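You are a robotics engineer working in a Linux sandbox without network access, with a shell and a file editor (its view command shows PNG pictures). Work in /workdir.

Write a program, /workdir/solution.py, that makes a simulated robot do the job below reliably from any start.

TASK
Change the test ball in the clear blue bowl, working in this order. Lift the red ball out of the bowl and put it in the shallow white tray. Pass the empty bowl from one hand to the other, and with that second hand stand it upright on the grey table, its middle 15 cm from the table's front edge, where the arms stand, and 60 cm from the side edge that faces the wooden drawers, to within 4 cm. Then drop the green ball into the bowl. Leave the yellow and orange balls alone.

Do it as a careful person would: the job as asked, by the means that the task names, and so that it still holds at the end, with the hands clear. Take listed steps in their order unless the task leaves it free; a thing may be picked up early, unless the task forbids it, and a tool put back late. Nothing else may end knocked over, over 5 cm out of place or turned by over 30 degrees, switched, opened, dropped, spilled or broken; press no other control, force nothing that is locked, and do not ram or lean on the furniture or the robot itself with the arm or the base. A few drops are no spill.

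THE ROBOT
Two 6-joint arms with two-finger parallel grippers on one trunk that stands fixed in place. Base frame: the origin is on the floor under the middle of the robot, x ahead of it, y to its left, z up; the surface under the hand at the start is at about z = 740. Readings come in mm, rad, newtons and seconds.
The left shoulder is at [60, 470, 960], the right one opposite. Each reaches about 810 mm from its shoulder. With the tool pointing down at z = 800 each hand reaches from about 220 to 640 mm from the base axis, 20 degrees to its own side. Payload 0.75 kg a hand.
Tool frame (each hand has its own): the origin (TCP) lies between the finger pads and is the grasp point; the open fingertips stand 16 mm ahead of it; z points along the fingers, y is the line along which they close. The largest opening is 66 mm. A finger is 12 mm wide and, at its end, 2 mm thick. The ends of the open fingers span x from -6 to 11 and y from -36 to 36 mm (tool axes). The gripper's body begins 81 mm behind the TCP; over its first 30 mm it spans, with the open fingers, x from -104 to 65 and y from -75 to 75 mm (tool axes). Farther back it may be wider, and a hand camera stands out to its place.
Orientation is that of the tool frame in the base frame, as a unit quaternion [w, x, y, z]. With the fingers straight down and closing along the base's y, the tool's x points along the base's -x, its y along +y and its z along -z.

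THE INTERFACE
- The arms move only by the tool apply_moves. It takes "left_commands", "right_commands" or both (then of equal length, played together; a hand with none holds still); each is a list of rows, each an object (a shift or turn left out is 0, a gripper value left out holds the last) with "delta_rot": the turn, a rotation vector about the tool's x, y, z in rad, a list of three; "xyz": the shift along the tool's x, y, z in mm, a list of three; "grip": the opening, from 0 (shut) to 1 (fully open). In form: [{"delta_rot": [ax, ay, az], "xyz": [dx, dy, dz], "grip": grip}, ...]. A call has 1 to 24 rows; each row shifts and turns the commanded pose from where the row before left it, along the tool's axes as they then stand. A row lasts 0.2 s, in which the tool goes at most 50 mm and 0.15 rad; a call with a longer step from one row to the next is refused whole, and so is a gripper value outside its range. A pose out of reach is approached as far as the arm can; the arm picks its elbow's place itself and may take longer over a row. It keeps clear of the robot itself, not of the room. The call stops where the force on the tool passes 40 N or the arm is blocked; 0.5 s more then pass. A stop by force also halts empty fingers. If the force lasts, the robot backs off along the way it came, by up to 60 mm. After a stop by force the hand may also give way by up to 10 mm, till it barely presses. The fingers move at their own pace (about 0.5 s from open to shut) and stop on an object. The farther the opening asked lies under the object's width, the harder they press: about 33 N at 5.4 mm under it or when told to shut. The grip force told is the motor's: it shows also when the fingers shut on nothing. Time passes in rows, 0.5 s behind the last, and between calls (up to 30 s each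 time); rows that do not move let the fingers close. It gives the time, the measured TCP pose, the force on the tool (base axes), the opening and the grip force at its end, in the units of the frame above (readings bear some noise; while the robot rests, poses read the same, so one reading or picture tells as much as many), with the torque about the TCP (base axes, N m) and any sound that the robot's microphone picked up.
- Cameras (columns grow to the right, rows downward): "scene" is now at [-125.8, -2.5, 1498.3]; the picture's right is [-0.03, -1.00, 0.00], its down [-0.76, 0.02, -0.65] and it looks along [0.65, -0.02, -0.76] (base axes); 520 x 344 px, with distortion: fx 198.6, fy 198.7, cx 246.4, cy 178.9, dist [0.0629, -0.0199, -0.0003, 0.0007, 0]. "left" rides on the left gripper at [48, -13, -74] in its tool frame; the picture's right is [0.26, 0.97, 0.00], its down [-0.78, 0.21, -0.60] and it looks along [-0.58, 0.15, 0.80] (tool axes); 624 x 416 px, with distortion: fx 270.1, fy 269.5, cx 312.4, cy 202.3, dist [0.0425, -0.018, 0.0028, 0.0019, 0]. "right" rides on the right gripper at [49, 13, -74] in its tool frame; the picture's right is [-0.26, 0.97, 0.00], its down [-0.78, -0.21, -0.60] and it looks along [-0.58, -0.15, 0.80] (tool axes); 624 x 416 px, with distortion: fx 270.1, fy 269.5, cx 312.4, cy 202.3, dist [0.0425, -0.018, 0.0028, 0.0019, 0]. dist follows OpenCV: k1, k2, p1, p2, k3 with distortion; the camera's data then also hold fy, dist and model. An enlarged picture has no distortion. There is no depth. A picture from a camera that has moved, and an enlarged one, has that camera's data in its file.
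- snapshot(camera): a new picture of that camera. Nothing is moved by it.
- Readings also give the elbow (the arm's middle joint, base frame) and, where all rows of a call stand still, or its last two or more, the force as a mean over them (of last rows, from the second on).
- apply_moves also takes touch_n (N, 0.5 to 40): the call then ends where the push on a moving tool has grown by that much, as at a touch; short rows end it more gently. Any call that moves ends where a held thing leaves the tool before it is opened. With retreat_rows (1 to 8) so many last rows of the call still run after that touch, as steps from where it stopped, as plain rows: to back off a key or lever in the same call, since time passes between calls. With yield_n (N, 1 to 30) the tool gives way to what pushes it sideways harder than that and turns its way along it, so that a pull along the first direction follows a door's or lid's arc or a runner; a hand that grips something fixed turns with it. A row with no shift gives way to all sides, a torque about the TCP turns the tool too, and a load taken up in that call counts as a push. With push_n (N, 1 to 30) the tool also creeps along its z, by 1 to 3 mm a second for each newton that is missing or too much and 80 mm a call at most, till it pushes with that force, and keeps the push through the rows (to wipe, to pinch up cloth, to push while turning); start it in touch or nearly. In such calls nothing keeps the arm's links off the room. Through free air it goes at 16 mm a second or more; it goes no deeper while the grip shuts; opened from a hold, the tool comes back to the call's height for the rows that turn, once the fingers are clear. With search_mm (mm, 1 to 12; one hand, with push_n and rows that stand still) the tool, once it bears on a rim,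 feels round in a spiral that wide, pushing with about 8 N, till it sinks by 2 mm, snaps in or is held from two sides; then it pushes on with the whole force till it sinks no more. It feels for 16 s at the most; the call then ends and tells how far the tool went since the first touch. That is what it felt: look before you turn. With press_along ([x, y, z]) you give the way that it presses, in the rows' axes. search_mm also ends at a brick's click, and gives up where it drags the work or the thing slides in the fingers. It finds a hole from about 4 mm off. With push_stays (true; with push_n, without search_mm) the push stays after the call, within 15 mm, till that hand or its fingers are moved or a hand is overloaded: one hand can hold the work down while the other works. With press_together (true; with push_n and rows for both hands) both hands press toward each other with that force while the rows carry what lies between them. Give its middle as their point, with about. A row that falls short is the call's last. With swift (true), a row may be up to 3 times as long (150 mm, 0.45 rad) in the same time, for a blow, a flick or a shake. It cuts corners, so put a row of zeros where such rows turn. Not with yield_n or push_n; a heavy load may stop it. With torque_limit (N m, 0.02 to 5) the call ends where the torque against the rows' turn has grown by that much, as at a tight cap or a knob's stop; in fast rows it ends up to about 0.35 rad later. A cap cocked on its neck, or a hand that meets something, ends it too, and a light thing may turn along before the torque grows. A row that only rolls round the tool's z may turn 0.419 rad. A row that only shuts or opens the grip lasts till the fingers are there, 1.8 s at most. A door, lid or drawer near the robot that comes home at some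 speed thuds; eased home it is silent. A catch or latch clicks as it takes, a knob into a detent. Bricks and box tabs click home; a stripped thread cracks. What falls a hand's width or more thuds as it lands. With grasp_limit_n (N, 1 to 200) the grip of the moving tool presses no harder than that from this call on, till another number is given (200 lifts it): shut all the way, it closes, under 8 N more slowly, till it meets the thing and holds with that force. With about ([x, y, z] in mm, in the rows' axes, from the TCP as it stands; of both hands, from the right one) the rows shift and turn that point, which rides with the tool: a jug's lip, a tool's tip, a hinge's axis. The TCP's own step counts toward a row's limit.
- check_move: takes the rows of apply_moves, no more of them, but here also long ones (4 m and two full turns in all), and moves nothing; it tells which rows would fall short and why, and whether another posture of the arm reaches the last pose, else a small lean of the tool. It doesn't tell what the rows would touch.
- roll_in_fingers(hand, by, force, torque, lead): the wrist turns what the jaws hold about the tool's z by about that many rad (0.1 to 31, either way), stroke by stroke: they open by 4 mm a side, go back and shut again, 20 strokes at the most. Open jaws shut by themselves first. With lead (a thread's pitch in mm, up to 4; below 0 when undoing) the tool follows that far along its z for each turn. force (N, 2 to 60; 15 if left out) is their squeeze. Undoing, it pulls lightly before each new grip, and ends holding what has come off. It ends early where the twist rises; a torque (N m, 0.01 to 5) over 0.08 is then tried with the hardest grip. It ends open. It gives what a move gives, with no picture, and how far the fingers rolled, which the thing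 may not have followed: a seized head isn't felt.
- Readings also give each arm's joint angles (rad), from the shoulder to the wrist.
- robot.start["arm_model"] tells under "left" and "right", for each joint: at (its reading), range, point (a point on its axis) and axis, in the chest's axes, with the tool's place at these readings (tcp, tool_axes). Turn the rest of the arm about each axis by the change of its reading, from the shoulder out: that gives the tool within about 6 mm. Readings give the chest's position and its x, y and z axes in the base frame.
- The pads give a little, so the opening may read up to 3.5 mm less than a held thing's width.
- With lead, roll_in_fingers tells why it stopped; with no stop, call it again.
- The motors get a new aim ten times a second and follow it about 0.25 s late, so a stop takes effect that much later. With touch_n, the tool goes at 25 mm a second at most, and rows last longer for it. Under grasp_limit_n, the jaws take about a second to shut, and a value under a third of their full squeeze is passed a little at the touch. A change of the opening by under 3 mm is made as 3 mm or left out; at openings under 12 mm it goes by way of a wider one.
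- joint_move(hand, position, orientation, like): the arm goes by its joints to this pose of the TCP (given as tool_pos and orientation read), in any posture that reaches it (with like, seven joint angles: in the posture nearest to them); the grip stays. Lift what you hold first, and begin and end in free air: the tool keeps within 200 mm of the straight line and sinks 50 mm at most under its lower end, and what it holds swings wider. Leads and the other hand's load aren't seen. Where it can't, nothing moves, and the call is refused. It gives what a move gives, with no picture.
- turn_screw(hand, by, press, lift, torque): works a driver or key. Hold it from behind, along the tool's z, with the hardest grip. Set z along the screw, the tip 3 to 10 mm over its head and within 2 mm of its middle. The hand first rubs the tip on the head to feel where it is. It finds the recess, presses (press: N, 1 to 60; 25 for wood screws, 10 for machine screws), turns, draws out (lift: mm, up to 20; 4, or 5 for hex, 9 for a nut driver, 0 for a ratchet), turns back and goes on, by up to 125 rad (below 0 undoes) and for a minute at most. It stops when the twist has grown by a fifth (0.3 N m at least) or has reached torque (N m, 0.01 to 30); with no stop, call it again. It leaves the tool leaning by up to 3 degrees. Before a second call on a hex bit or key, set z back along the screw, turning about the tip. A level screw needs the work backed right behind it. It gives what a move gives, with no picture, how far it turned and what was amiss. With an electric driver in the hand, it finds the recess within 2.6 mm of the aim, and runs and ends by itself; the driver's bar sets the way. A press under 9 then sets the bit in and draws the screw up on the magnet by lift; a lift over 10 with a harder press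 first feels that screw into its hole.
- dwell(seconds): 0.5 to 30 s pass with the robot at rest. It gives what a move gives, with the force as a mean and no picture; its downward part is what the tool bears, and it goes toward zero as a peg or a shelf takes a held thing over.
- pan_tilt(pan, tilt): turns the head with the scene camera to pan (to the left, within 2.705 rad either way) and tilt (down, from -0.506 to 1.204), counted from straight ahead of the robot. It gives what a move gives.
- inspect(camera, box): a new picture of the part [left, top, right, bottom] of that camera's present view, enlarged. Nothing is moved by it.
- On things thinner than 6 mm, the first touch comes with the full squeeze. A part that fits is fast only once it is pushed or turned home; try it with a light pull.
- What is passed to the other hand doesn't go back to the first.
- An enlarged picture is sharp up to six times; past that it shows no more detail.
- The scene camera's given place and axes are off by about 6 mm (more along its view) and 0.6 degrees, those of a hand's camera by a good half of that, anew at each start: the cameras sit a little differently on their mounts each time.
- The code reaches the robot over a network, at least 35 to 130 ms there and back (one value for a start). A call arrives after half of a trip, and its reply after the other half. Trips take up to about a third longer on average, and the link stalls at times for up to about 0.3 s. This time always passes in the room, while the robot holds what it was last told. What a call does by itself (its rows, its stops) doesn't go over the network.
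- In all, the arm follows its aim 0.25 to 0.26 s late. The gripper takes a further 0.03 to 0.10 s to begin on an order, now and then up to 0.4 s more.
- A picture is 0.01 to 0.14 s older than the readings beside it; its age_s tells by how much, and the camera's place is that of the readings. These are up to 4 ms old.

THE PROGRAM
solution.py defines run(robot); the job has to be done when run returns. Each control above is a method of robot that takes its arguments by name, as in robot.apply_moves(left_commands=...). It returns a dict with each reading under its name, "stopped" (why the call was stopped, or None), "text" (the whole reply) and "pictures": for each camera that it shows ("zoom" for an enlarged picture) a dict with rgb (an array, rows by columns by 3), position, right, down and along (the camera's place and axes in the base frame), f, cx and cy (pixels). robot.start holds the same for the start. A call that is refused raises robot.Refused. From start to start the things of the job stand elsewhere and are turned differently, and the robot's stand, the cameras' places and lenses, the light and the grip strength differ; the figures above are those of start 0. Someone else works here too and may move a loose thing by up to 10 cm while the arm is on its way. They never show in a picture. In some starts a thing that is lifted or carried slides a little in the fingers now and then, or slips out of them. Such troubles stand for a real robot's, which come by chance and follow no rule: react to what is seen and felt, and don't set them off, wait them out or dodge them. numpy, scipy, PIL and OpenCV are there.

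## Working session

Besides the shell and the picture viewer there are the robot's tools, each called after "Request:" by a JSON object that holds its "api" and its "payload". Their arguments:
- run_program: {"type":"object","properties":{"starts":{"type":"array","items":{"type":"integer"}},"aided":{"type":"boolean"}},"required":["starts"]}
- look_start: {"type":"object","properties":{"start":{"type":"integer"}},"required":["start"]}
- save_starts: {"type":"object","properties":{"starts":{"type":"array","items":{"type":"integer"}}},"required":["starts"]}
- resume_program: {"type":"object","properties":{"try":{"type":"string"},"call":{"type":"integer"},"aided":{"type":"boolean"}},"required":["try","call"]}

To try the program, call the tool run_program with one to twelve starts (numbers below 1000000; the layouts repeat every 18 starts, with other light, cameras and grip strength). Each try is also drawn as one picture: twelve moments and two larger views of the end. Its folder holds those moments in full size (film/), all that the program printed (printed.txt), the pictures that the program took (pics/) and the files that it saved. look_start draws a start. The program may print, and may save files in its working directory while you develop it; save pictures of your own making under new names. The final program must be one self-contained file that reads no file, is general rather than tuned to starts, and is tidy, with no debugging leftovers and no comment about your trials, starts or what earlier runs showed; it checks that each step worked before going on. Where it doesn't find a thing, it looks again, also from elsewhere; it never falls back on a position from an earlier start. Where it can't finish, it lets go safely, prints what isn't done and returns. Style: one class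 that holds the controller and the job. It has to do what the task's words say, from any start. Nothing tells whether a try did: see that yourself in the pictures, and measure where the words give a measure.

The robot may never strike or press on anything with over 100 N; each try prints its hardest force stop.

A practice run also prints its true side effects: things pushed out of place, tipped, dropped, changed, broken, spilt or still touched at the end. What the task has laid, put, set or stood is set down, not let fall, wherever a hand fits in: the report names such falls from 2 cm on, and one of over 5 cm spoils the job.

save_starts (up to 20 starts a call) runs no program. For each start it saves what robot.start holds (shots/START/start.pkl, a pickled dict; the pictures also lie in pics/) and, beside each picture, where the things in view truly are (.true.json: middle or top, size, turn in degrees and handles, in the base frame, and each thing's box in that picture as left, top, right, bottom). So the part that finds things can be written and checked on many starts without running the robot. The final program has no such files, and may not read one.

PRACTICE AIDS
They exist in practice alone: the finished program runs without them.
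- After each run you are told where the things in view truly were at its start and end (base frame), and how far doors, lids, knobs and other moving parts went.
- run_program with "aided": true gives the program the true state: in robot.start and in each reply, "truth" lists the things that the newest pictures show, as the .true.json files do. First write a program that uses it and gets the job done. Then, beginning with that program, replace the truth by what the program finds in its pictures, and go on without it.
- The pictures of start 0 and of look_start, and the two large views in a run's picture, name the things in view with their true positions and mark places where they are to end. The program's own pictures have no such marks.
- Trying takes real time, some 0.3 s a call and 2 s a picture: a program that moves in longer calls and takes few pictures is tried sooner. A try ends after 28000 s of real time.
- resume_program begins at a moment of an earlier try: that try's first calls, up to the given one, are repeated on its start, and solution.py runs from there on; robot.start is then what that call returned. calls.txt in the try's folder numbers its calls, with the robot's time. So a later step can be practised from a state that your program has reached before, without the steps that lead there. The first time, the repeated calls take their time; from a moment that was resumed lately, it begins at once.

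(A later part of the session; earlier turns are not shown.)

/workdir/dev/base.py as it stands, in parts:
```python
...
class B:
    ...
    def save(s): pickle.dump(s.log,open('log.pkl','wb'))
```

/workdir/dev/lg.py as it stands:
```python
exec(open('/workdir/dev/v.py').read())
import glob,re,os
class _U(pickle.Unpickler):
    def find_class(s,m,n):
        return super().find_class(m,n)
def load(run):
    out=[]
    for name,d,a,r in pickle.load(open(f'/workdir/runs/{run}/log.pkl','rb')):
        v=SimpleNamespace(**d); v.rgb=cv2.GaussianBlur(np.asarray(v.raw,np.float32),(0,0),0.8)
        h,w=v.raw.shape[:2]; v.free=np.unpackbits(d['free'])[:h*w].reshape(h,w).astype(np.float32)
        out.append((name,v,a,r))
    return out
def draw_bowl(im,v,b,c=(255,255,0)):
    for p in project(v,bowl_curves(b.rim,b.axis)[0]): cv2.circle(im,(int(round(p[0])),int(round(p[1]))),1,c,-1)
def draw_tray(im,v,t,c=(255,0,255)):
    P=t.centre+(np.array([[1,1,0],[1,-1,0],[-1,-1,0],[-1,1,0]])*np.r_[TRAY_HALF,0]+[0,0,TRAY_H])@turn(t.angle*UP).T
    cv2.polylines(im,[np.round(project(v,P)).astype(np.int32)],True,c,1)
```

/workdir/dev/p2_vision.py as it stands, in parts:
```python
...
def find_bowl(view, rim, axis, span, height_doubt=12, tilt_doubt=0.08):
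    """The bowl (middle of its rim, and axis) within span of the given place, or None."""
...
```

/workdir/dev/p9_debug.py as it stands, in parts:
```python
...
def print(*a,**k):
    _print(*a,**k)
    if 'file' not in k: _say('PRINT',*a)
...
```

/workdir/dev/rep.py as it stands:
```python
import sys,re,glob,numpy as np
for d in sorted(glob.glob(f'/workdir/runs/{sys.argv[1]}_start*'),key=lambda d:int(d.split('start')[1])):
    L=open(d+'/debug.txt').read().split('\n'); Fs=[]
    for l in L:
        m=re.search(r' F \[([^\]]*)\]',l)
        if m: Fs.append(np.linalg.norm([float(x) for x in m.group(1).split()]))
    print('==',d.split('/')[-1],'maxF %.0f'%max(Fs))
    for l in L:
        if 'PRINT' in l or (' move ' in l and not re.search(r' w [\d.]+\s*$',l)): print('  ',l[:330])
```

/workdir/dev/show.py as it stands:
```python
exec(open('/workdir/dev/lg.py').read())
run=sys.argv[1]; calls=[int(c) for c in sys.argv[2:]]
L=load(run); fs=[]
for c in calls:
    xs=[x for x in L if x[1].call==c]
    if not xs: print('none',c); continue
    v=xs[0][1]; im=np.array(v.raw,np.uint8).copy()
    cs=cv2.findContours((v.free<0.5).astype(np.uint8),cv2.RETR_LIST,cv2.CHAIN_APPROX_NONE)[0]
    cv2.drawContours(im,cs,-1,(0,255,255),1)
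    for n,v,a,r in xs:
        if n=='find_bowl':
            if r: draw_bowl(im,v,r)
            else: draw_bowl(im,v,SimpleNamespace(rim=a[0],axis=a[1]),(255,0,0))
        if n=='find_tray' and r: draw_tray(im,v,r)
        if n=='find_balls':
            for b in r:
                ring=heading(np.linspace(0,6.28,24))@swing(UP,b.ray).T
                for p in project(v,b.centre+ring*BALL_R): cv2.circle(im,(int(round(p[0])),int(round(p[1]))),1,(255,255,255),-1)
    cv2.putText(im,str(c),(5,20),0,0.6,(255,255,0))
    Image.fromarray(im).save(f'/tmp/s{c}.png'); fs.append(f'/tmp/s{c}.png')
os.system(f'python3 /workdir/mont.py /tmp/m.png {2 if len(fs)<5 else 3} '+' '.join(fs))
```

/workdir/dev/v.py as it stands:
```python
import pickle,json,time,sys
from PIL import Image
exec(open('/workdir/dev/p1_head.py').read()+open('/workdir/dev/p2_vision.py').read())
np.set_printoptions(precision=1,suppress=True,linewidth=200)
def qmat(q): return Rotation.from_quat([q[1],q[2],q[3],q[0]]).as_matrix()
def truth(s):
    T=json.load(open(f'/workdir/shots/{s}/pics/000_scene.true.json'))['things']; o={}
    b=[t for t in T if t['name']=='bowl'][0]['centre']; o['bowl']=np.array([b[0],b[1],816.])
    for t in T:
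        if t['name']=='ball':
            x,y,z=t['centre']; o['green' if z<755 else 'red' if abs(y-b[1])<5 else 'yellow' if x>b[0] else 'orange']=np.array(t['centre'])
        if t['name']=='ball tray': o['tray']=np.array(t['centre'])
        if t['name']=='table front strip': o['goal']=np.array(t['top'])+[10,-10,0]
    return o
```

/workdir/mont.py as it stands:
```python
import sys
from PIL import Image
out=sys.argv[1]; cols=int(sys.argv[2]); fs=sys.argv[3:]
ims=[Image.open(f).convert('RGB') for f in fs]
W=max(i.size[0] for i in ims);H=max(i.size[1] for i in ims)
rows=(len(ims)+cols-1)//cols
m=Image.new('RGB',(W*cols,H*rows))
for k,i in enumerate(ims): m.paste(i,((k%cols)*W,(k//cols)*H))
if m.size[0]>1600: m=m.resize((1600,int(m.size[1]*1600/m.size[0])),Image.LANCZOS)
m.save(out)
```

```bash
cd /workdir && python3 dev/rep.py 011 | grep -v "green ball isn"; grep -m1 -B3 -A14 "pick_ball.*green" runs/011_start1/debug.txt | cut -c1-200; echo; grep -A200 "plan_pass" runs/011_start6/debug.txt | grep -v "find_tray" | cut -c1-200 | head -120
```

```text
== 011_start1 maxF 34
   [ 338.4 #257] PRINT Not done: drop the green ball into the bowl
== 011_start2 maxF 20
   [ 151.6 #118] PRINT Done; the bowl stands 10 mm from its mark.
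== 011_start3 maxF 27
   [ 149.2 #109] PRINT Done; the bowl stands 9 mm from its mark.
== 011_start4 maxF 37
   [ 139.1 #106] PRINT Done; the bowl stands 4 mm from its mark.
== 011_start5 maxF 23
   [ 146.5 #107] PRINT Done; the bowl stands 15 mm from its mark.
== 011_start6 maxF 26
   [  91.8 #71] PRINT Setback: the bowl isn't seen in the left hand
   [ 117.2 #91] PRINT Setback: the left hand doesn't see the bowl where it was
   [ 137.7 #107] PRINT Setback: the bowl isn't seen in the left hand
   [ 185.8 #144] PRINT Done; the bowl stands 19 mm from its mark.
[ 115.2 #87] ball_grip [right [440.4  13.1 753. ] green] => [1.34 R(x[-0.24 -0.87 -0.43] z[ 0.12  0.42 -0.9 ])] 0.1s
[ 115.2 #87] ball_grip [left [405.9 101.8 757. ] green] => [5.95 R(x[-0.71  0.7   0.  ] z[ 0.  0. -1.])] 0.2s
[ 115.2 #87] ball_grip [right [405.9 101.8 757. ] green] => [48.99 R(x[-0.92 -0.25 -0.3 ] z[ 0.21  0.32 -0.92])] 0.2s
[ 115.2 #87] pick_ball [left green R(x[-0.27  0.96  0.  ] z[ 0.12  0.03 -0.99])]
[ 115.2 #88]       move left 2 pos [ 390.   340.6 1043.4] lag [ 0.   0.6 -6.6] F [ 8.2 -2.1 -0.2] w 41.8  
[ 119.4 #89]       move left 14 pos [425.2   6.7 880.8] lag [-0.7  1.3  5.3] F [-19.   27.5  -3.1] w 41.8  
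[ 122.7 #90]     find_balls [green] -> [<centre=[422.1  21.1 753.4] score=1.00>] 0.0s tool [424.7   5.7 881.3]
[ 122.7 #91]       move left 7 pos [417.1  15.9 813.2] lag [0.6 0.  2.6] F [  8.7 -10.    2.5] w 41.8  
[ 124.8 #92]     find_balls [green] -> [<centre=[423.2  20.6 752.5] score=0.65>] 0.0s tool [416.3  15.  813.3]
[ 124.8 #93]       move left 4 pos [419.9  15.1 790.7] lag [-0.5 -2.   8.6] F [ 1.7 -2.6  5.1] w 41.8  
[ 126.3 #94]     find_balls [green] -> [<centre=[423.1  21.  753.9] score=0.44>] 0.0s tool [419.2  14.1 790.9]
[ 126.3 #95]       move left 4 pos [424.1  18.3 760.9] lag [-0.1 -2.2  7.2] F [-0.6 -1.2  5.5] w 41.8  
[ 127.7 #96]     find_balls [green] -> [<centre=[427.1   9.4 757.3] score=0.42>] 0.0s tool [423.2  17.1 761.1]
[ 127.7 #97]       move left 4 pos [426.1  10.5 785.1] lag [1.1 2.  3. ] F [-17.3  24.1   2. ] w 41.8  
[ 129.2 #98]     find_balls [green] -> [<centre=[423.7  19.9 752.9] score=0.58>] 0.0s tool [425.2   9.2 785.1]
[ 129.2 #99]       move left 2 pos [419.4  18.8 768.9] lag [ -1.1   4.  -13.2] F [ 17.1 -21.6  -4.9] w 41.8  
[ 130.2 #100]     find_balls [green] -> [] 0.0s tool [418.4  17.5 768.8]
[ 130.2 #100] PRINT Setback: the green ball isn't where it was seen

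[  55.2 #40] plan_pass [] => [right 0.27 -0.27 [365.  80. 740.] -1.57] 0.2s
[  55.2 #40] take_rim [right <rim=[ 369.9 -143.8  816. ] axis=[ 0.   0.  57.3]> -1.55 0.27]
[  55.2 #41]       move right 2 pos [ 392.3 -338.5 1040.8] lag [ 2.3  1.5 -9.2] F [ 7.5  3.8 -1.6] w 45.8  
[  58.6 #42]       move right 7 pos [ 348.2 -240.2  915.9] lag [ 3.6 -0.4  4.6] F [ 0.6 -1.   5.8] w 45.8  
[  60.5 #43]     find_bowl  -> <rim=[ 358.3 -142.   819.7] axis=[ 1.6 -0.7 57.3] score=0.44> 0.1s tool [ 348.  -240.1  915.8]
[  60.5 #44]       move right 7 pos [ 350.2 -219.4  852.5] lag [ 2.9 -0.2  2.6] F [-0.1 -1.9  5.8] w 45.8  
[  62.6 #45]     find_bowl  -> <rim=[ 360.8 -142.9  818.4] axis=[ 1.8 -1.  57.3] score=0.44> 0.1s tool [ 350.3 -219.5  852.5]
[  62.6 #46]       move right 6 pos [ 360.9 -206.5  804.3] lag [-1.3 -1.4  0.4] F [-8.  -5.7  5.5] w 45.8  
[  64.5 #47]     find_bowl  -> <rim=[ 367.2 -142.4  814.6] axis=[-0.4 -2.4 57.2] score=0.29> 0.1s tool [ 361.  -206.5  804.4]
[  64.5 #48]       move right 2 pos [ 371.8 -203.1  801.2] lag [-1.5  0.1  0.1] F [-8. -5.  6.] w 45.8  
[  65.6 #49]     find_bowl  -> <rim=[ 360.3 -142.1  819.2] axis=[ 1.9 -0.8 57.3] score=0.30> 0.1s tool [ 372.  -202.9  801.5]
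[  65.6 #50]       move right 2 pos [ 364.7 -208.5  798. ] lag [-1.4 -3.8 -9.5] F [-0.2 -0.8 -8.8] w 45.8  
[  66.7 #51]     find_bowl  -> <rim=[ 361.  -142.9  818.3] axis=[ 2.  -0.3 57.3] score=0.27> 0.1s tool [ 364.6 -208.3  798.1]
[  66.7 #52]       move right 2 pos [ 364.5 -206.   805.4] lag [ -2.2  -4.3 -11.3] F [ -0.1  -2.1 -10. ] w 45.8  
[  67.8 #53]     find_bowl  -> <rim=[ 361.3 -143.   818.5] axis=[ 1.9 -0.8 57.3] score=0.30> 0.1s tool [ 364.5 -205.9  805.4]
[  67.8 #53] grasp [right bowl]
[  67.8 #54]       move right 2 pos [ 364.6 -204.2  806.6] lag [ -2.1  -2.5 -10.1] F [ 4.3  4.2 -0.9] w 3.1  
[  67.8 #54]    TRUTH [('bowl', [363.0, -142.0, 781.0], 2)]
[  69.1 #55]       move right 6 pos [ 361.2 -207.2  848.1] lag [ -3.4  -3.  -12.5] F [  0.9  -1.2 -10. ] w 3.1  
[  69.1 #55]    TRUTH [('bowl', [359.0, -145.0, 822.0], 2)]
[  70.8 #56]     find_bowl  -> <rim=[ 358.4 -146.6  863.9] axis=[ 2.7 -1.  57.2] score=0.26> 0.1s tool [ 361.1 -207.2  848.2]
[  70.8 #56] bowl_in_hand [right <rim=[ 4.3 64.   5.2] axis=[-14.   16.1 -53.2]>] => <rim=[ 2.7 62.5  2.5] axis=[-14.8  16.  -53. ]> 0.1s
[  70.8 #57]       move right 14 pos [370.9  19.6 852.4] lag [ 2.5 -2.4 -3.7] F [ -8.1 -16.1   0.5] w 3.1  
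[  70.8 #57]    TRUTH [('bowl', [374.0, 83.0, 824.0], 4)]
[  74.3 #58]       move right 2 pos [365.2  20.5 845. ] lag [ 2.7 -1.  -2.2] F [ -6.9 -14.4   1. ] w 3.1  
[  74.3 #58]    TRUTH [('bowl', [368.0, 83.0, 816.0], 2)]
[  75.4 #59]     find_bowl  -> <rim=[365.2  80.5 859.9] axis=[ 0.4  0.1 57.3] score=0.25> 0.1s tool [365.   20.4 845. ]
[  75.4 #59] bowl_in_hand [right <rim=[ 2.7 62.5  2.5] axis=[-14.8  16.  -53. ]>] => <rim=[ 2.6 61.9  1.8] axis=[-15.1  16.1 -52.9]> 0.1s
[  75.4 #59] take_rim [left <rim=[365.4  80.6 860. ] axis=[ 0.3  0.  57.3]> 1.57 -0.27]
[  75.4 #60]       move left 2 pos [ 389.4  339.7 1048.7] lag [-0.6 -0.3 -1.3] F [-0.3 -0.9 -0.6] w 46.0  
[  75.4 #60]    TRUTH [('bowl', [367.0, 83.0, 815.0], 2)]
[  76.6 #61]       move left 8 pos [398.7 179.1 956.2] lag [-1.2  3.6  2.8] F [-14.3   9.5  -2.1] w 46.0  
[  78.8 #62]     find_bowl  -> <rim=[362.8  91.1 850.3] axis=[-1.9 -3.  57.2] score=0.58> 0.1s tool [398.8 179.3 956.9]
[  78.8 #63]       move left 8 pos [380.9 160.5 893.4] lag [ 1.3 -1.6  7.8] F [ 4.5 -2.   5.6] w 46.0  
[  78.8 #63]    TRUTH [('bowl', [367.0, 84.0, 815.0], 2)]
[  81.1 #64]     find_bowl  -> <rim=[362.9  89.4 850.7] axis=[-2.1 -2.9 57.2] score=0.50> 0.0s tool [381.1 160.6 893.7]
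[  81.1 #65]       move left 6 pos [368.6 151.2 842.1] lag [ 3.2 -2.5  8.2] F [ 3.7 -1.8  5.5] w 46.0  
[  82.9 #66]     find_bowl  -> <rim=[363.4  87.4 850.9] axis=[-1.6 -2.7 57.2] score=0.39> 0.1s tool [368.7 151.3 842.5]
[  82.9 #66] grasp [left bowl]
[  82.9 #67]       move left 2 pos [367.  149.1 840.5] lag [ 1.6 -4.6  6.6] F [ 0.8 -3.2  3.1] w 2.9  
[  82.9 #67]    TRUTH [('bowl', [366.0, 85.0, 815.0], 2)]
[  84.2 #67] release [right 46.00]
[  84.2 #68]       move right 5 pos [363.3  22.4 844.4] lag [ 0.8  0.9 -2.8] F [-3.8 -6.1  2.9] w 46.2  
[  84.2 #68]    TRUTH [('bowl', [362.0, 84.0, 818.0], 4)]
[  85.9 #69]       move right 10 pos [343.1  -0.7 922. ] lag [  4.6   0.2 -17.7] F [ 8.7 15.2 -2.2] w 46.2  
[  85.9 #69]    TRUTH [('bowl', [362.0, 85.0, 817.0], 4)]
[  88.5 #70]       move right 14 pos [ 392.6 -336.1 1038.6] lag [  2.6   3.9 -11.4] F [ 1.6  2.3 -7.3] w 46.2  
[  88.5 #70]    TRUTH [('bowl', [361.0, 85.0, 816.0], 4)]
[  91.8 #71]     find_bowl  -> None 0.1s tool [366.  150.5 839.2]
[  91.8 #71]     find_bowl  -> None 0.1s tool [366.  150.5 839.2]
[  91.8 #71] PRINT Setback: the bowl isn't seen in the left hand
[  91.8 #71] free_hands []
[  91.8 #71] release [right 42.00]
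[  91.8 #72]       move right 5 pos [ 393.4 -337.6 1040. ] lag [  3.4   2.4 -10. ] F [ 1.   1.7 -5.4] w 43.2  
[  93.6 #72] lower [left 34.70]
[  93.6 #73]       move left 3 pos [366.8 150.5 820.6] lag [ 1.4 -3.2  7.4] F [ 4.7 -2.3  4.7] w 2.5  
[  93.6 #73]    TRUTH [('bowl', [362.0, 85.0, 798.0], 4)]
[  94.7 #74]       move left 2 pos [366.6 150.6 817.1] lag [ 1.2 -3.1  7.9] F [ 2.5 -1.7  4.4] w 2.5  
[  94.7 #74]    TRUTH [('bowl', [362.0, 85.0, 795.0], 4)]
[  95.7 #75]       move left 2 pos [367.3 150.3 812.9] lag [ 1.9 -3.4  7.7] F [ 2.3 -3.3  5.2] w 2.5  
[  95.7 #75]    TRUTH [('bowl', [363.0, 85.0, 790.0], 4)]
[  96.6 #76]       move left 2 pos [367.1 150.1 808.7] lag [ 1.7 -3.6  7.5] F [ 3.8 -2.7  5.9] w 2.5  
[  96.6 #76]    TRUTH [('bowl', [363.0, 85.0, 786.0], 4)]
[  97.6 #77]       move left 2 pos [367.3 150.7 805.3] lag [ 1.9 -3.   8.1] F [ 2.5 -3.   4.9] w 2.5  
[  97.6 #77]    TRUTH [('bowl', [362.0, 86.0, 783.0], 4)]
[  98.5 #78]       move left 2 pos [367.6 149.9 803.2] lag [ 2.2 -3.8 10. ] F [ 2.6 -0.5  8.4] w 2.5  
[  98.5 #78]    TRUTH [('bowl', [363.0, 85.0, 781.0], 5)]
[  99.5 #79]       move left 2 pos [368.2 149.3 802.2] lag [ 2.8 -4.4 13. ] F [-1.7  3.6 12. ] w 2.5  
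[  99.5 #79]    TRUTH [('bowl', [363.0, 84.0, 781.0], 6)]
[ 100.5 #80]       move left 2 pos [370.2 148.8 801.5] lag [ 4.8 -4.9 16.3] F [-0.5  2.2 15.7] w 2.4  
[ 100.5 #80]    TRUTH [('bowl', [364.0, 83.0, 781.0], 6)]
[ 101.4 #81]       move left 3 pos [365.6 152.2 802.2] lag [ 0.2 -1.5 -2.3] F [11.8 -7.8  0. ] w 2.4  
[ 101.4 #81]    TRUTH [('bowl', [359.0, 87.0, 781.0], 4)]
[ 102.6 #81] release [left 46.00]
[ 102.6 #82]       move left 5 pos [365.6 152.  802.4] lag [ 0.2 -1.7 -2.1] F [-0.5 -1.4  0.6] w 46.4  
[ 102.6 #82]    TRUTH [('bowl', [359.0, 85.0, 778.0], 0)]
[ 105.2 #83]       move left 10 pos [382.7 173.4 885.5] lag [ -5.2   0.3 -13.5] F [-2.6  0.  -9.4] w 46.4  
[ 107.7 #84]       move left 9 pos [ 388.5  338.7 1039.2] lag [ -1.5  -1.3 -10.8] F [-0.9 -0.6 -9.3] w 46.4  
[ 110.1 #84] survey []
[ 110.1 #85]     find_bowl  -> None 0.7s 
[ 110.1 #86]     find_bowl  -> <rim=[363.   86.7 825.3] axis=[-0.3 -0.5 57.3] score=0.93> 0.4s 
[ 110.1 #86]    things {'bowl': '<rim=[369.9  88.  816. ] axis=[-0.3 -0.5 57.3] score=0.93>', 'tray': '<centre=[ 366. -306.  740.] angle=90.01 score=1.00>', 'red': '<centre=[ 362.5 -286.5  757. ] scor
[ 110.1 #86] restand_bowl []
[ 110.1 #86] take_rim [left <rim=[369.9  88.  816. ] axis=[ 0.   0.  57.3]> 1.55 0.00]
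[ 110.1 #87]       move left 2 pos [ 389.1  338.8 1040.4] lag [-0.9 -1.2 -9.6] F [ 1.4 -1.8 -6.6] w 46.4  
[ 112.8 #88]       move left 8 pos [377.9 183.7 921.8] lag [ 2.5 -0.7  7.4] F [ 2.3 -1.8  7. ] w 46.4  
[ 114.9 #89]     find_bowl  -> <rim=[354.4  92.7 813.1] axis=[ 0.5 -2.1 57.3] score=0.51> 0.0s tool [378.  183.9 921.9]
[ 114.9 #90]       move left 8 pos [360.7 167.2 851.6] lag [ 3.4 -1.9  6.9] F [ 3.7 -1.7  6.5] w 46.4  
[ 114.9 #90]    TRUTH [('bowl', [361.0, 160.0, 778.0], 0)]
[ 117.2 #91]     find_bowl  -> None 0.0s tool [360.6 167.  851.8]
[ 117.2 #91] PRINT Setback: the left hand doesn't see the bowl where it was
[ 117.2 #91] free_hands []
[ 117.2 #91] release [right 42.00]
[ 117.2 #92]       move right 5 pos [ 393.7 -337.4 1043.3] lag [ 3.7  2.6 -6.7] F [4.8 1.5 0.1] w 43.2  
[ 118.8 #92] release [left 42.00]
[ 118.8 #93]       move left 5 pos [359.8 168.  850.3] lag [ 2.5 -1.1  5.6] F [-2.5  3.5  3.9] w 43.4  
[ 120.4 #94]       move left 8 pos [356.2 183.7 900.9] lag [ -4.6   2.  -11.2] F [-1.9  0.6 -9.5] w 43.4  
[ 122.5 #95]       move left 9 pos [ 390.1  339.2 1039.7] lag [  0.1  -0.8 -10.3] F [ 1.3 -1.6 -6.4] w 43.4  
[ 124.9 #95] survey []
[ 124.9 #96]     find_bowl  -> None 0.7s 
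[ 124.9 #97]     find_bowl  -> <rim=[366.3 161.3 824.1] axis=[-0.6 -0.5 57.3] score=0.85> 0.7s 
[ 124.9 #97]    things {'bowl': '<rim=[372.3 163.3 816. ] axis=[-0.6 -0.5 57.3] score=0.85>', 'tray': '<centre=[ 366. -306.  740.] angle=90.01 score=1.00>', 'red': '<centre=[ 362.5 -286.5  757. ] scor
[ 124.9 #97] restand_bowl []
[ 124.9 #97] take_rim [left <rim=[372.3 163.3 816. ] axis=[ 0.   0.  57.3]> 1.55 0.00]
[ 124.9 #98]       move left 2 pos [ 390.2  339.1 1040.4] lag [ 0.2 -0.9 -9.6] F [ 4.1 -2.3  2.5] w 46.4  
[ 128.3 #99]       move left 7 pos [378.4 260.7 921.4] lag [0.5 1.  7. ] F [ 2.4 -0.6  7. ] w 46.4  
[ 130.2 #100]     find_bowl  -> <rim=[354.7 165.9 813.9] axis=[ 0.8 -1.9 57.3] score=0.50> 0.1s tool [378.4 260.8 921.8]
[ 130.2 #101]       move left 8 pos [362.4 239.7 852.1] lag [ 2.6 -1.1  6.4] F [ 2.4 -0.1  7.2] w 46.4  
[ 132.5 #102]     find_bowl  -> <rim=[355.6 163.1 813.8] axis=[ 0.8 -1.8 57.3] score=0.52> 0.0s tool [362.3 239.6 852.3]
[ 132.5 #103]       move left 6 pos [358.8 223.  803.5] lag [ 1.2 -3.9  5.6] F [ 1.7 -0.1  5.8] w 46.4  
[ 134.3 #104]     find_bowl  -> <rim=[356.3 161.7 814. ] axis=[ 0.5 -1.6 57.3] score=0.43> 0.0s tool [359.1 223.6 803.9]
[ 134.3 #104] grasp [left bowl]
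[ 134.3 #105]       move left 2 pos [358.7 223.2 803.1] lag [ 1.1 -3.7  5.2] F [-1.4  2.2  4.1] w 1.9  
[ 134.3 #105]    TRUTH [('bowl', [358.0, 161.0, 779.0], 1)]
[ 135.8 #106]       move left 7 pos [352.7 225.2 846.3] lag [ -6.    2.  -10.8] F [ -1.6   1.8 -10.6] w 1.9  
[ 135.8 #106]    TRUTH [('bowl', [350.0, 163.0, 821.0], 2)]
[ 137.7 #107]    TRUTH [('bowl', [350.0, 162.0, 821.0], 2)]
[ 137.7 #107]     find_bowl  -> None 0.0s tool [352.8 225.5 846.7]
[ 137.7 #107]     find_bowl  -> None 0.1s tool [352.8 225.5 846.7]
[ 137.7 #107] PRINT Setback: the bowl isn't seen in the left hand
```

```bash
cd /workdir && python3 dev/show.py 011_start6 47 49 66 71 104 107; cp /tmp/m.png /tmp/m1.png; python3 dev/show.py 011_start1 92 94 96 100
```

```text
(no output)
```

View /tmp/m1.png

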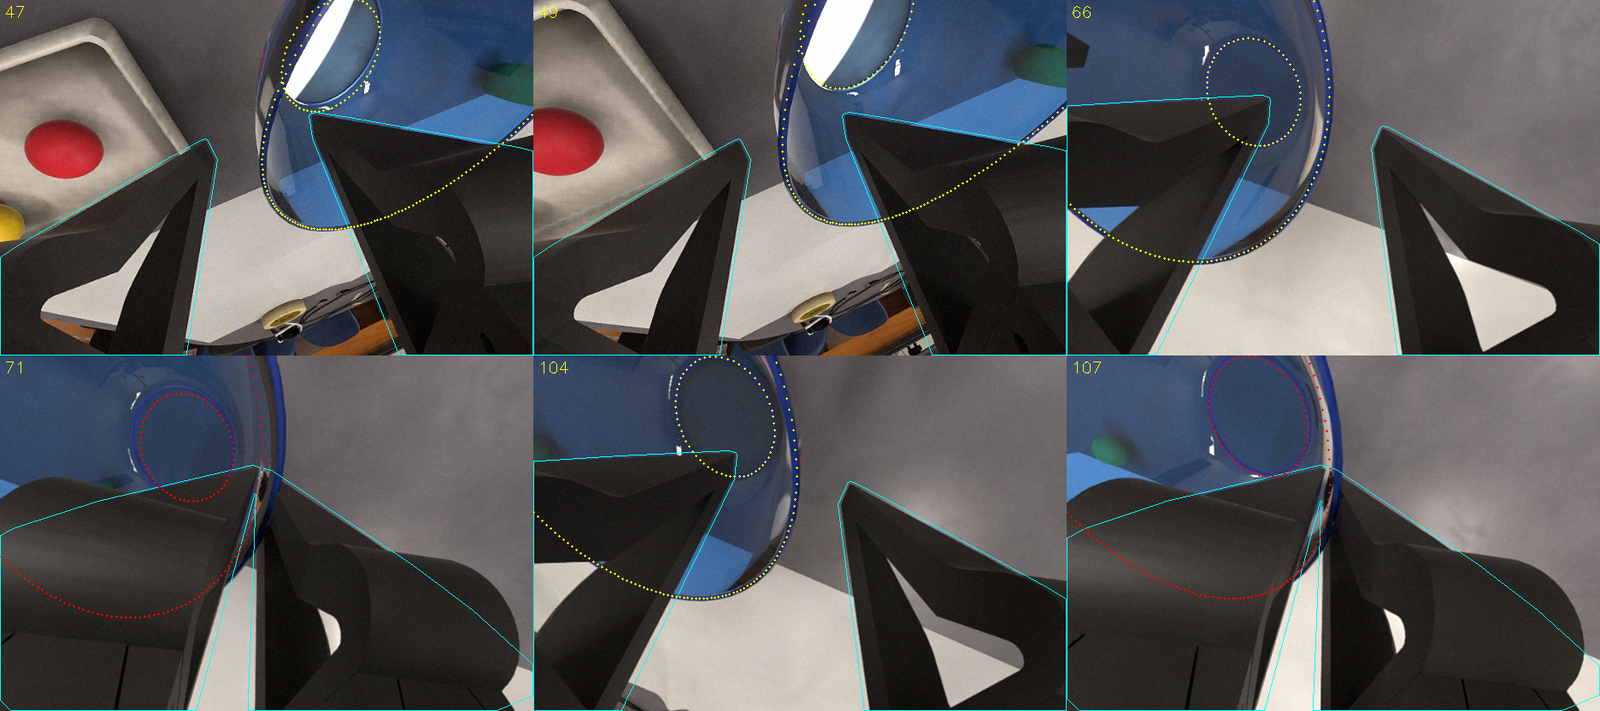

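View /tmp/m.png

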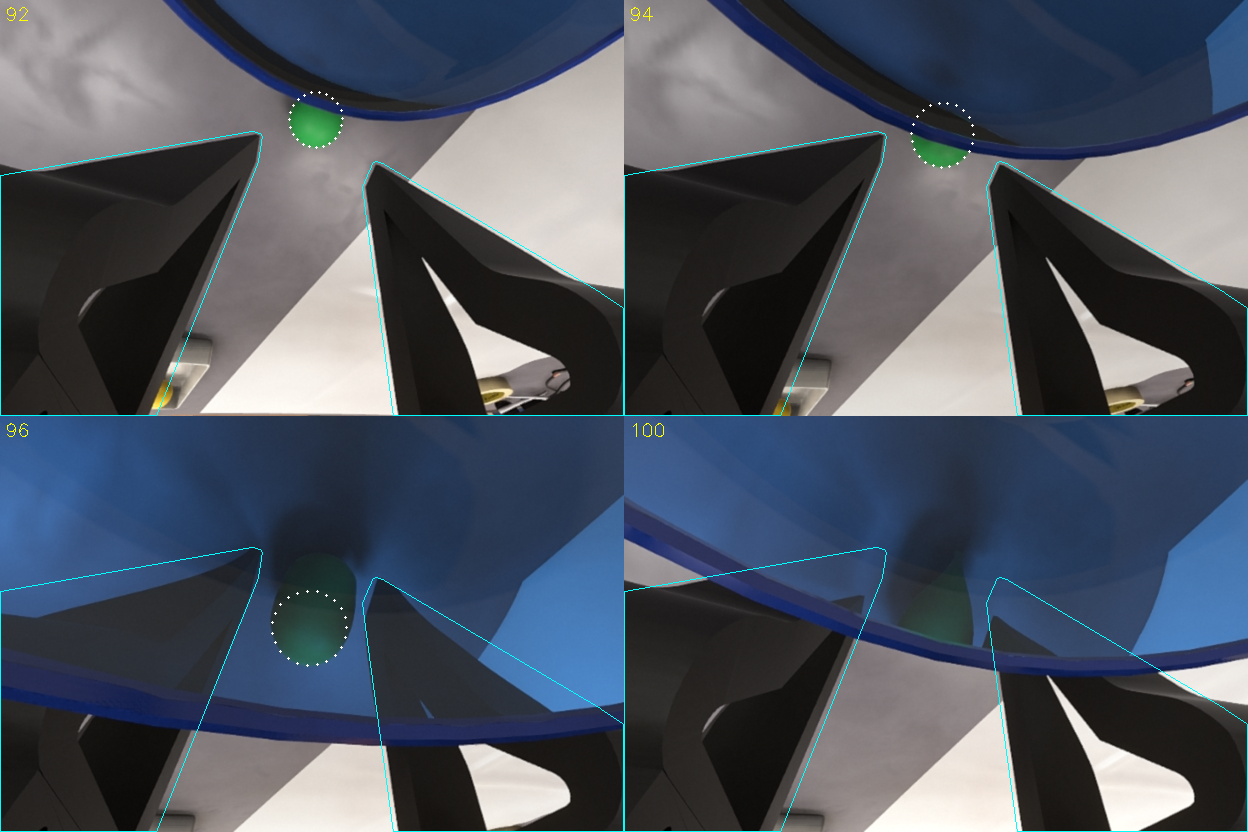

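```bash
cd /workdir && for s in 2 5; do grep -A22 "stand_bowl" runs/011_start$s/debug.txt | cut -c1-190 | head -24; grep MARK runs/011_start$s/debug.txt; done; cat > dev/t15.py <<'E'
exec(open('/workdir/dev/lg.py').read())
fs=[]
for run in sys.argv[1:]:
    L=load(run); txt=open(f'/workdir/runs/{run}/debug.txt').read()
    c=int(re.findall(r'#(\d+)\] stand_bowl',txt)[-1])
    n,v,a,r=[x for x in L if x[0]=='find_bowl' and x[1].call>c and not hasattr(x[1],'tool')][0]
    im=np.array(v.raw,np.uint8).copy()
    q=find_bowl(v,*a)
    if q: draw_bowl(im,v,q); print(run,q.score,q.axis*57.3,q.rim)
    Image.fromarray(im).save(f'/tmp/{run}.png'); fs.append(f'/tmp/{run}.png')
os.system('python3 mont.py /tmp/m.png 3 '+' '.join(fs))
E
python3 dev/t15.py $(cd runs; ls -d 011*)
```

```text
[  98.9 #77] stand_bowl [left <rim=[  0.9 -61.4   5.8] axis=[ 14.  -16.7 -53. ]> -0.27]
[  98.9 #78]       move left 12 pos [336.2 249.  835.6] lag [-2.2 -2.2 -5.7] F [13.6 -7.  -5.4] w 1.9  
[  98.9 #78]    TRUTH [('bowl', [341.0, 187.0, 814.0], 4)]
[ 102.1 #79]       move left 2 pos [339.8 251.9 845.1] lag [-1.9 -0.5 -5.9] F [13.1 -6.9 -3.8] w 1.9  
[ 102.1 #79]    TRUTH [('bowl', [345.0, 190.0, 825.0], 4)]
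[ 103.1 #80]     find_bowl  -> <rim=[338.  191.6 858.6] axis=[-0.6  0.4 57.3] score=0.24> 0.1s tool [339.7 252.2 845.5]
[ 103.1 #80] bowl_in_hand [left <rim=[  0.9 -61.4   5.8] axis=[ 14.  -16.7 -53. ]>] => <rim=[  1.3 -61.7   6.2] axis=[ 14.5 -16.8 -52.8]> 0.1s
[ 103.1 #81]     find_bowl  -> <rim=[339.1 183.1 874.1] axis=[ 2.7  3.5 57.1] score=0.84> 0.1s 
[ 103.1 #82]       move left 3 pos [327.8 254.1 846.2] lag [-0.7 -0.3 -5.1] F [13.1 -5.1 -5.3] w 1.9  
[ 103.1 #82]    TRUTH [('bowl', [332.0, 192.0, 826.0], 4)]
[ 104.7 #82] lower [left 42.10]
[ 104.7 #83]       move left 4 pos [331.5 251.6 829.5] lag [ 3.  -2.8  6.3] F [ 4.6 -0.4  5.7] w 1.9  
[ 104.7 #83]    TRUTH [('bowl', [337.0, 189.0, 810.0], 3)]
[ 106.1 #84]       move left 3 pos [326.6 253.7 816.8] lag [ 1.8 -3.2  5. ] F [-1.2  1.   4.9] w 1.9  
[ 106.1 #84]    TRUTH [('bowl', [332.0, 191.0, 796.0], 4)]
[ 107.3 #85]       move left 2 pos [326.3 253.9 813.3] lag [ 1.5 -3.   5.5] F [ 1.8 -0.8  4.7] w 1.9  
[ 107.3 #85]    TRUTH [('bowl', [331.0, 192.0, 793.0], 4)]
[ 108.3 #86]       move left 2 pos [327.  253.8 809.2] lag [ 2.2 -3.1  5.4] F [ 3.1 -1.7  5.4] w 1.9  
[ 108.3 #86]    TRUTH [('bowl', [332.0, 192.0, 789.0], 4)]
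[ 109.4 #87]       move left 2 pos [327.  253.8 804.9] lag [ 2.2 -3.1  5.1] F [1.6 0.  4.8] w 1.9  
[ 109.4 #87]    TRUTH [('bowl', [332.0, 192.0, 784.0], 4)]
[ 110.4 #88]       move left 2 pos [327.1 253.6 801.4] lag [ 2.3 -3.3  5.6] F [ 1.7 -0.1  5.5] w 1.9  
[ 110.4 #88]    TRUTH [('bowl', [332.0, 192.0, 780.0], 4)]
[  18.0 #12]    MARK [338.2 189.9 740. ]
[  96.1 #69] stand_bowl [left <rim=[  3.4 -60.9   1.8] axis=[ 15.5 -15.6 -52.9]> -0.27]
[  96.1 #70]       move left 6 pos [386.1 211.8 834.1] lag [-2.4 -1.8 -6.5] F [14.5 -8.9 -6.1] w 1.8  
[  96.1 #70]    TRUTH [('bowl', [389.0, 150.0, 818.0], 4)]
[  98.2 #71]       move left 2 pos [387.3 212.2 842.6] lag [-2. -2. -6.] F [15.2 -8.7 -4.6] w 1.8  
[  98.2 #71]    TRUTH [('bowl', [391.0, 150.0, 827.0], 4)]
[  99.2 #72]     find_bowl  -> <rim=[385.7 152.9 858. ] axis=[-0.2 -0.1 57.3] score=0.27> 0.1s tool [387.1 212.  842.3]
[  99.2 #72] bowl_in_hand [left <rim=[  3.4 -60.9   1.8] axis=[ 15.5 -15.6 -52.9]>] => <rim=[  3.5 -61.1   2. ] axis=[ 15.7 -15.6 -52.8]> 0.1s
[  99.2 #73]     find_bowl  -> <rim=[384.7 152.3 876.1] axis=[ 0.6  3.4 57.2] score=0.78> 0.1s 
[  99.2 #74]       move left 3 pos [375.  211.1 842.4] lag [-0.3  0.4 -6. ] F [15.5 -8.2 -4.4] w 1.8  
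[  99.2 #74]    TRUTH [('bowl', [377.0, 147.0, 821.0], 4)]
[ 100.8 #74] lower [left 42.24]
[ 100.8 #75]       move left 4 pos [378.3 208.9 828.7] lag [ 3.  -1.8  8.5] F [ 4.8 -1.5  5.3] w 1.8  
[ 100.8 #75]    TRUTH [('bowl', [382.0, 143.0, 802.0], 4)]
[ 102.2 #76]       move left 3 pos [373.4 210.6 813.1] lag [ 1.4 -2.3  7.5] F [-1.2  0.7  3. ] w 1.8  
[ 102.2 #76]    TRUTH [('bowl', [376.0, 145.0, 786.0], 4)]
[ 103.5 #77]       move left 2 pos [372.9 210.6 808.3] lag [ 0.9 -2.3  6.7] F [-1.2  2.   5.5] w 1.8  
[ 103.5 #77]    TRUTH [('bowl', [376.0, 145.0, 781.0], 5)]
[ 104.5 #78]       move left 2 pos [373.3 209.7 807.5] lag [ 1.3 -3.2  9.9] F [1.6 0.  9.1] w 1.8  
[ 104.5 #78]    TRUTH [('bowl', [376.0, 144.0, 781.0], 5)]
[ 105.5 #79]       move left 2 pos [374.1 209.1 806.2] lag [ 2.1 -3.8 12.6] F [-2.8  3.4 13.5] w 1.8  
[ 105.5 #79]    TRUTH [('bowl', [377.0, 143.0, 781.0], 6)]
[ 106.6 #80]       move left 2 pos [370.  211.1 807.1] lag [-2.  -1.8 -2.1] F [ 2.6 -2.2 -3. ] w 1.8  
[ 106.6 #80]    TRUTH [('bowl', [372.0, 145.0, 782.0], 6)]
[  17.5 #12]    MARK [385.7 153.5 740. ]
011_start1 0.8916666666666667 [-1.2  1.3 57.3] [423.8 101.3 859.6]
011_start2 0.8416666666666667 [ 2.7  3.5 57.1] [339.1 183.1 874.1]
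011_start3 0.8416666666666667 [ 2.9  1.4 57.2] [422.1 210.6 857.9]
011_start4 0.85 [ 0.9  2.  57.3] [423.7 100.3 866. ]
011_start5 0.775 [ 0.6  3.4 57.2] [384.7 152.3 876.1]Traceback (most recent call last):
  File "/workdir/dev/t15.py", line 5, in <module>
    c=int(re.findall(r'#(\d+)\] stand_bowl',txt)[-1])
          ~~~~~~~~~~~~~~~~~~~~~~~~~~~~~~~~~~~~~~^^^^
IndexError: list index out of range
```

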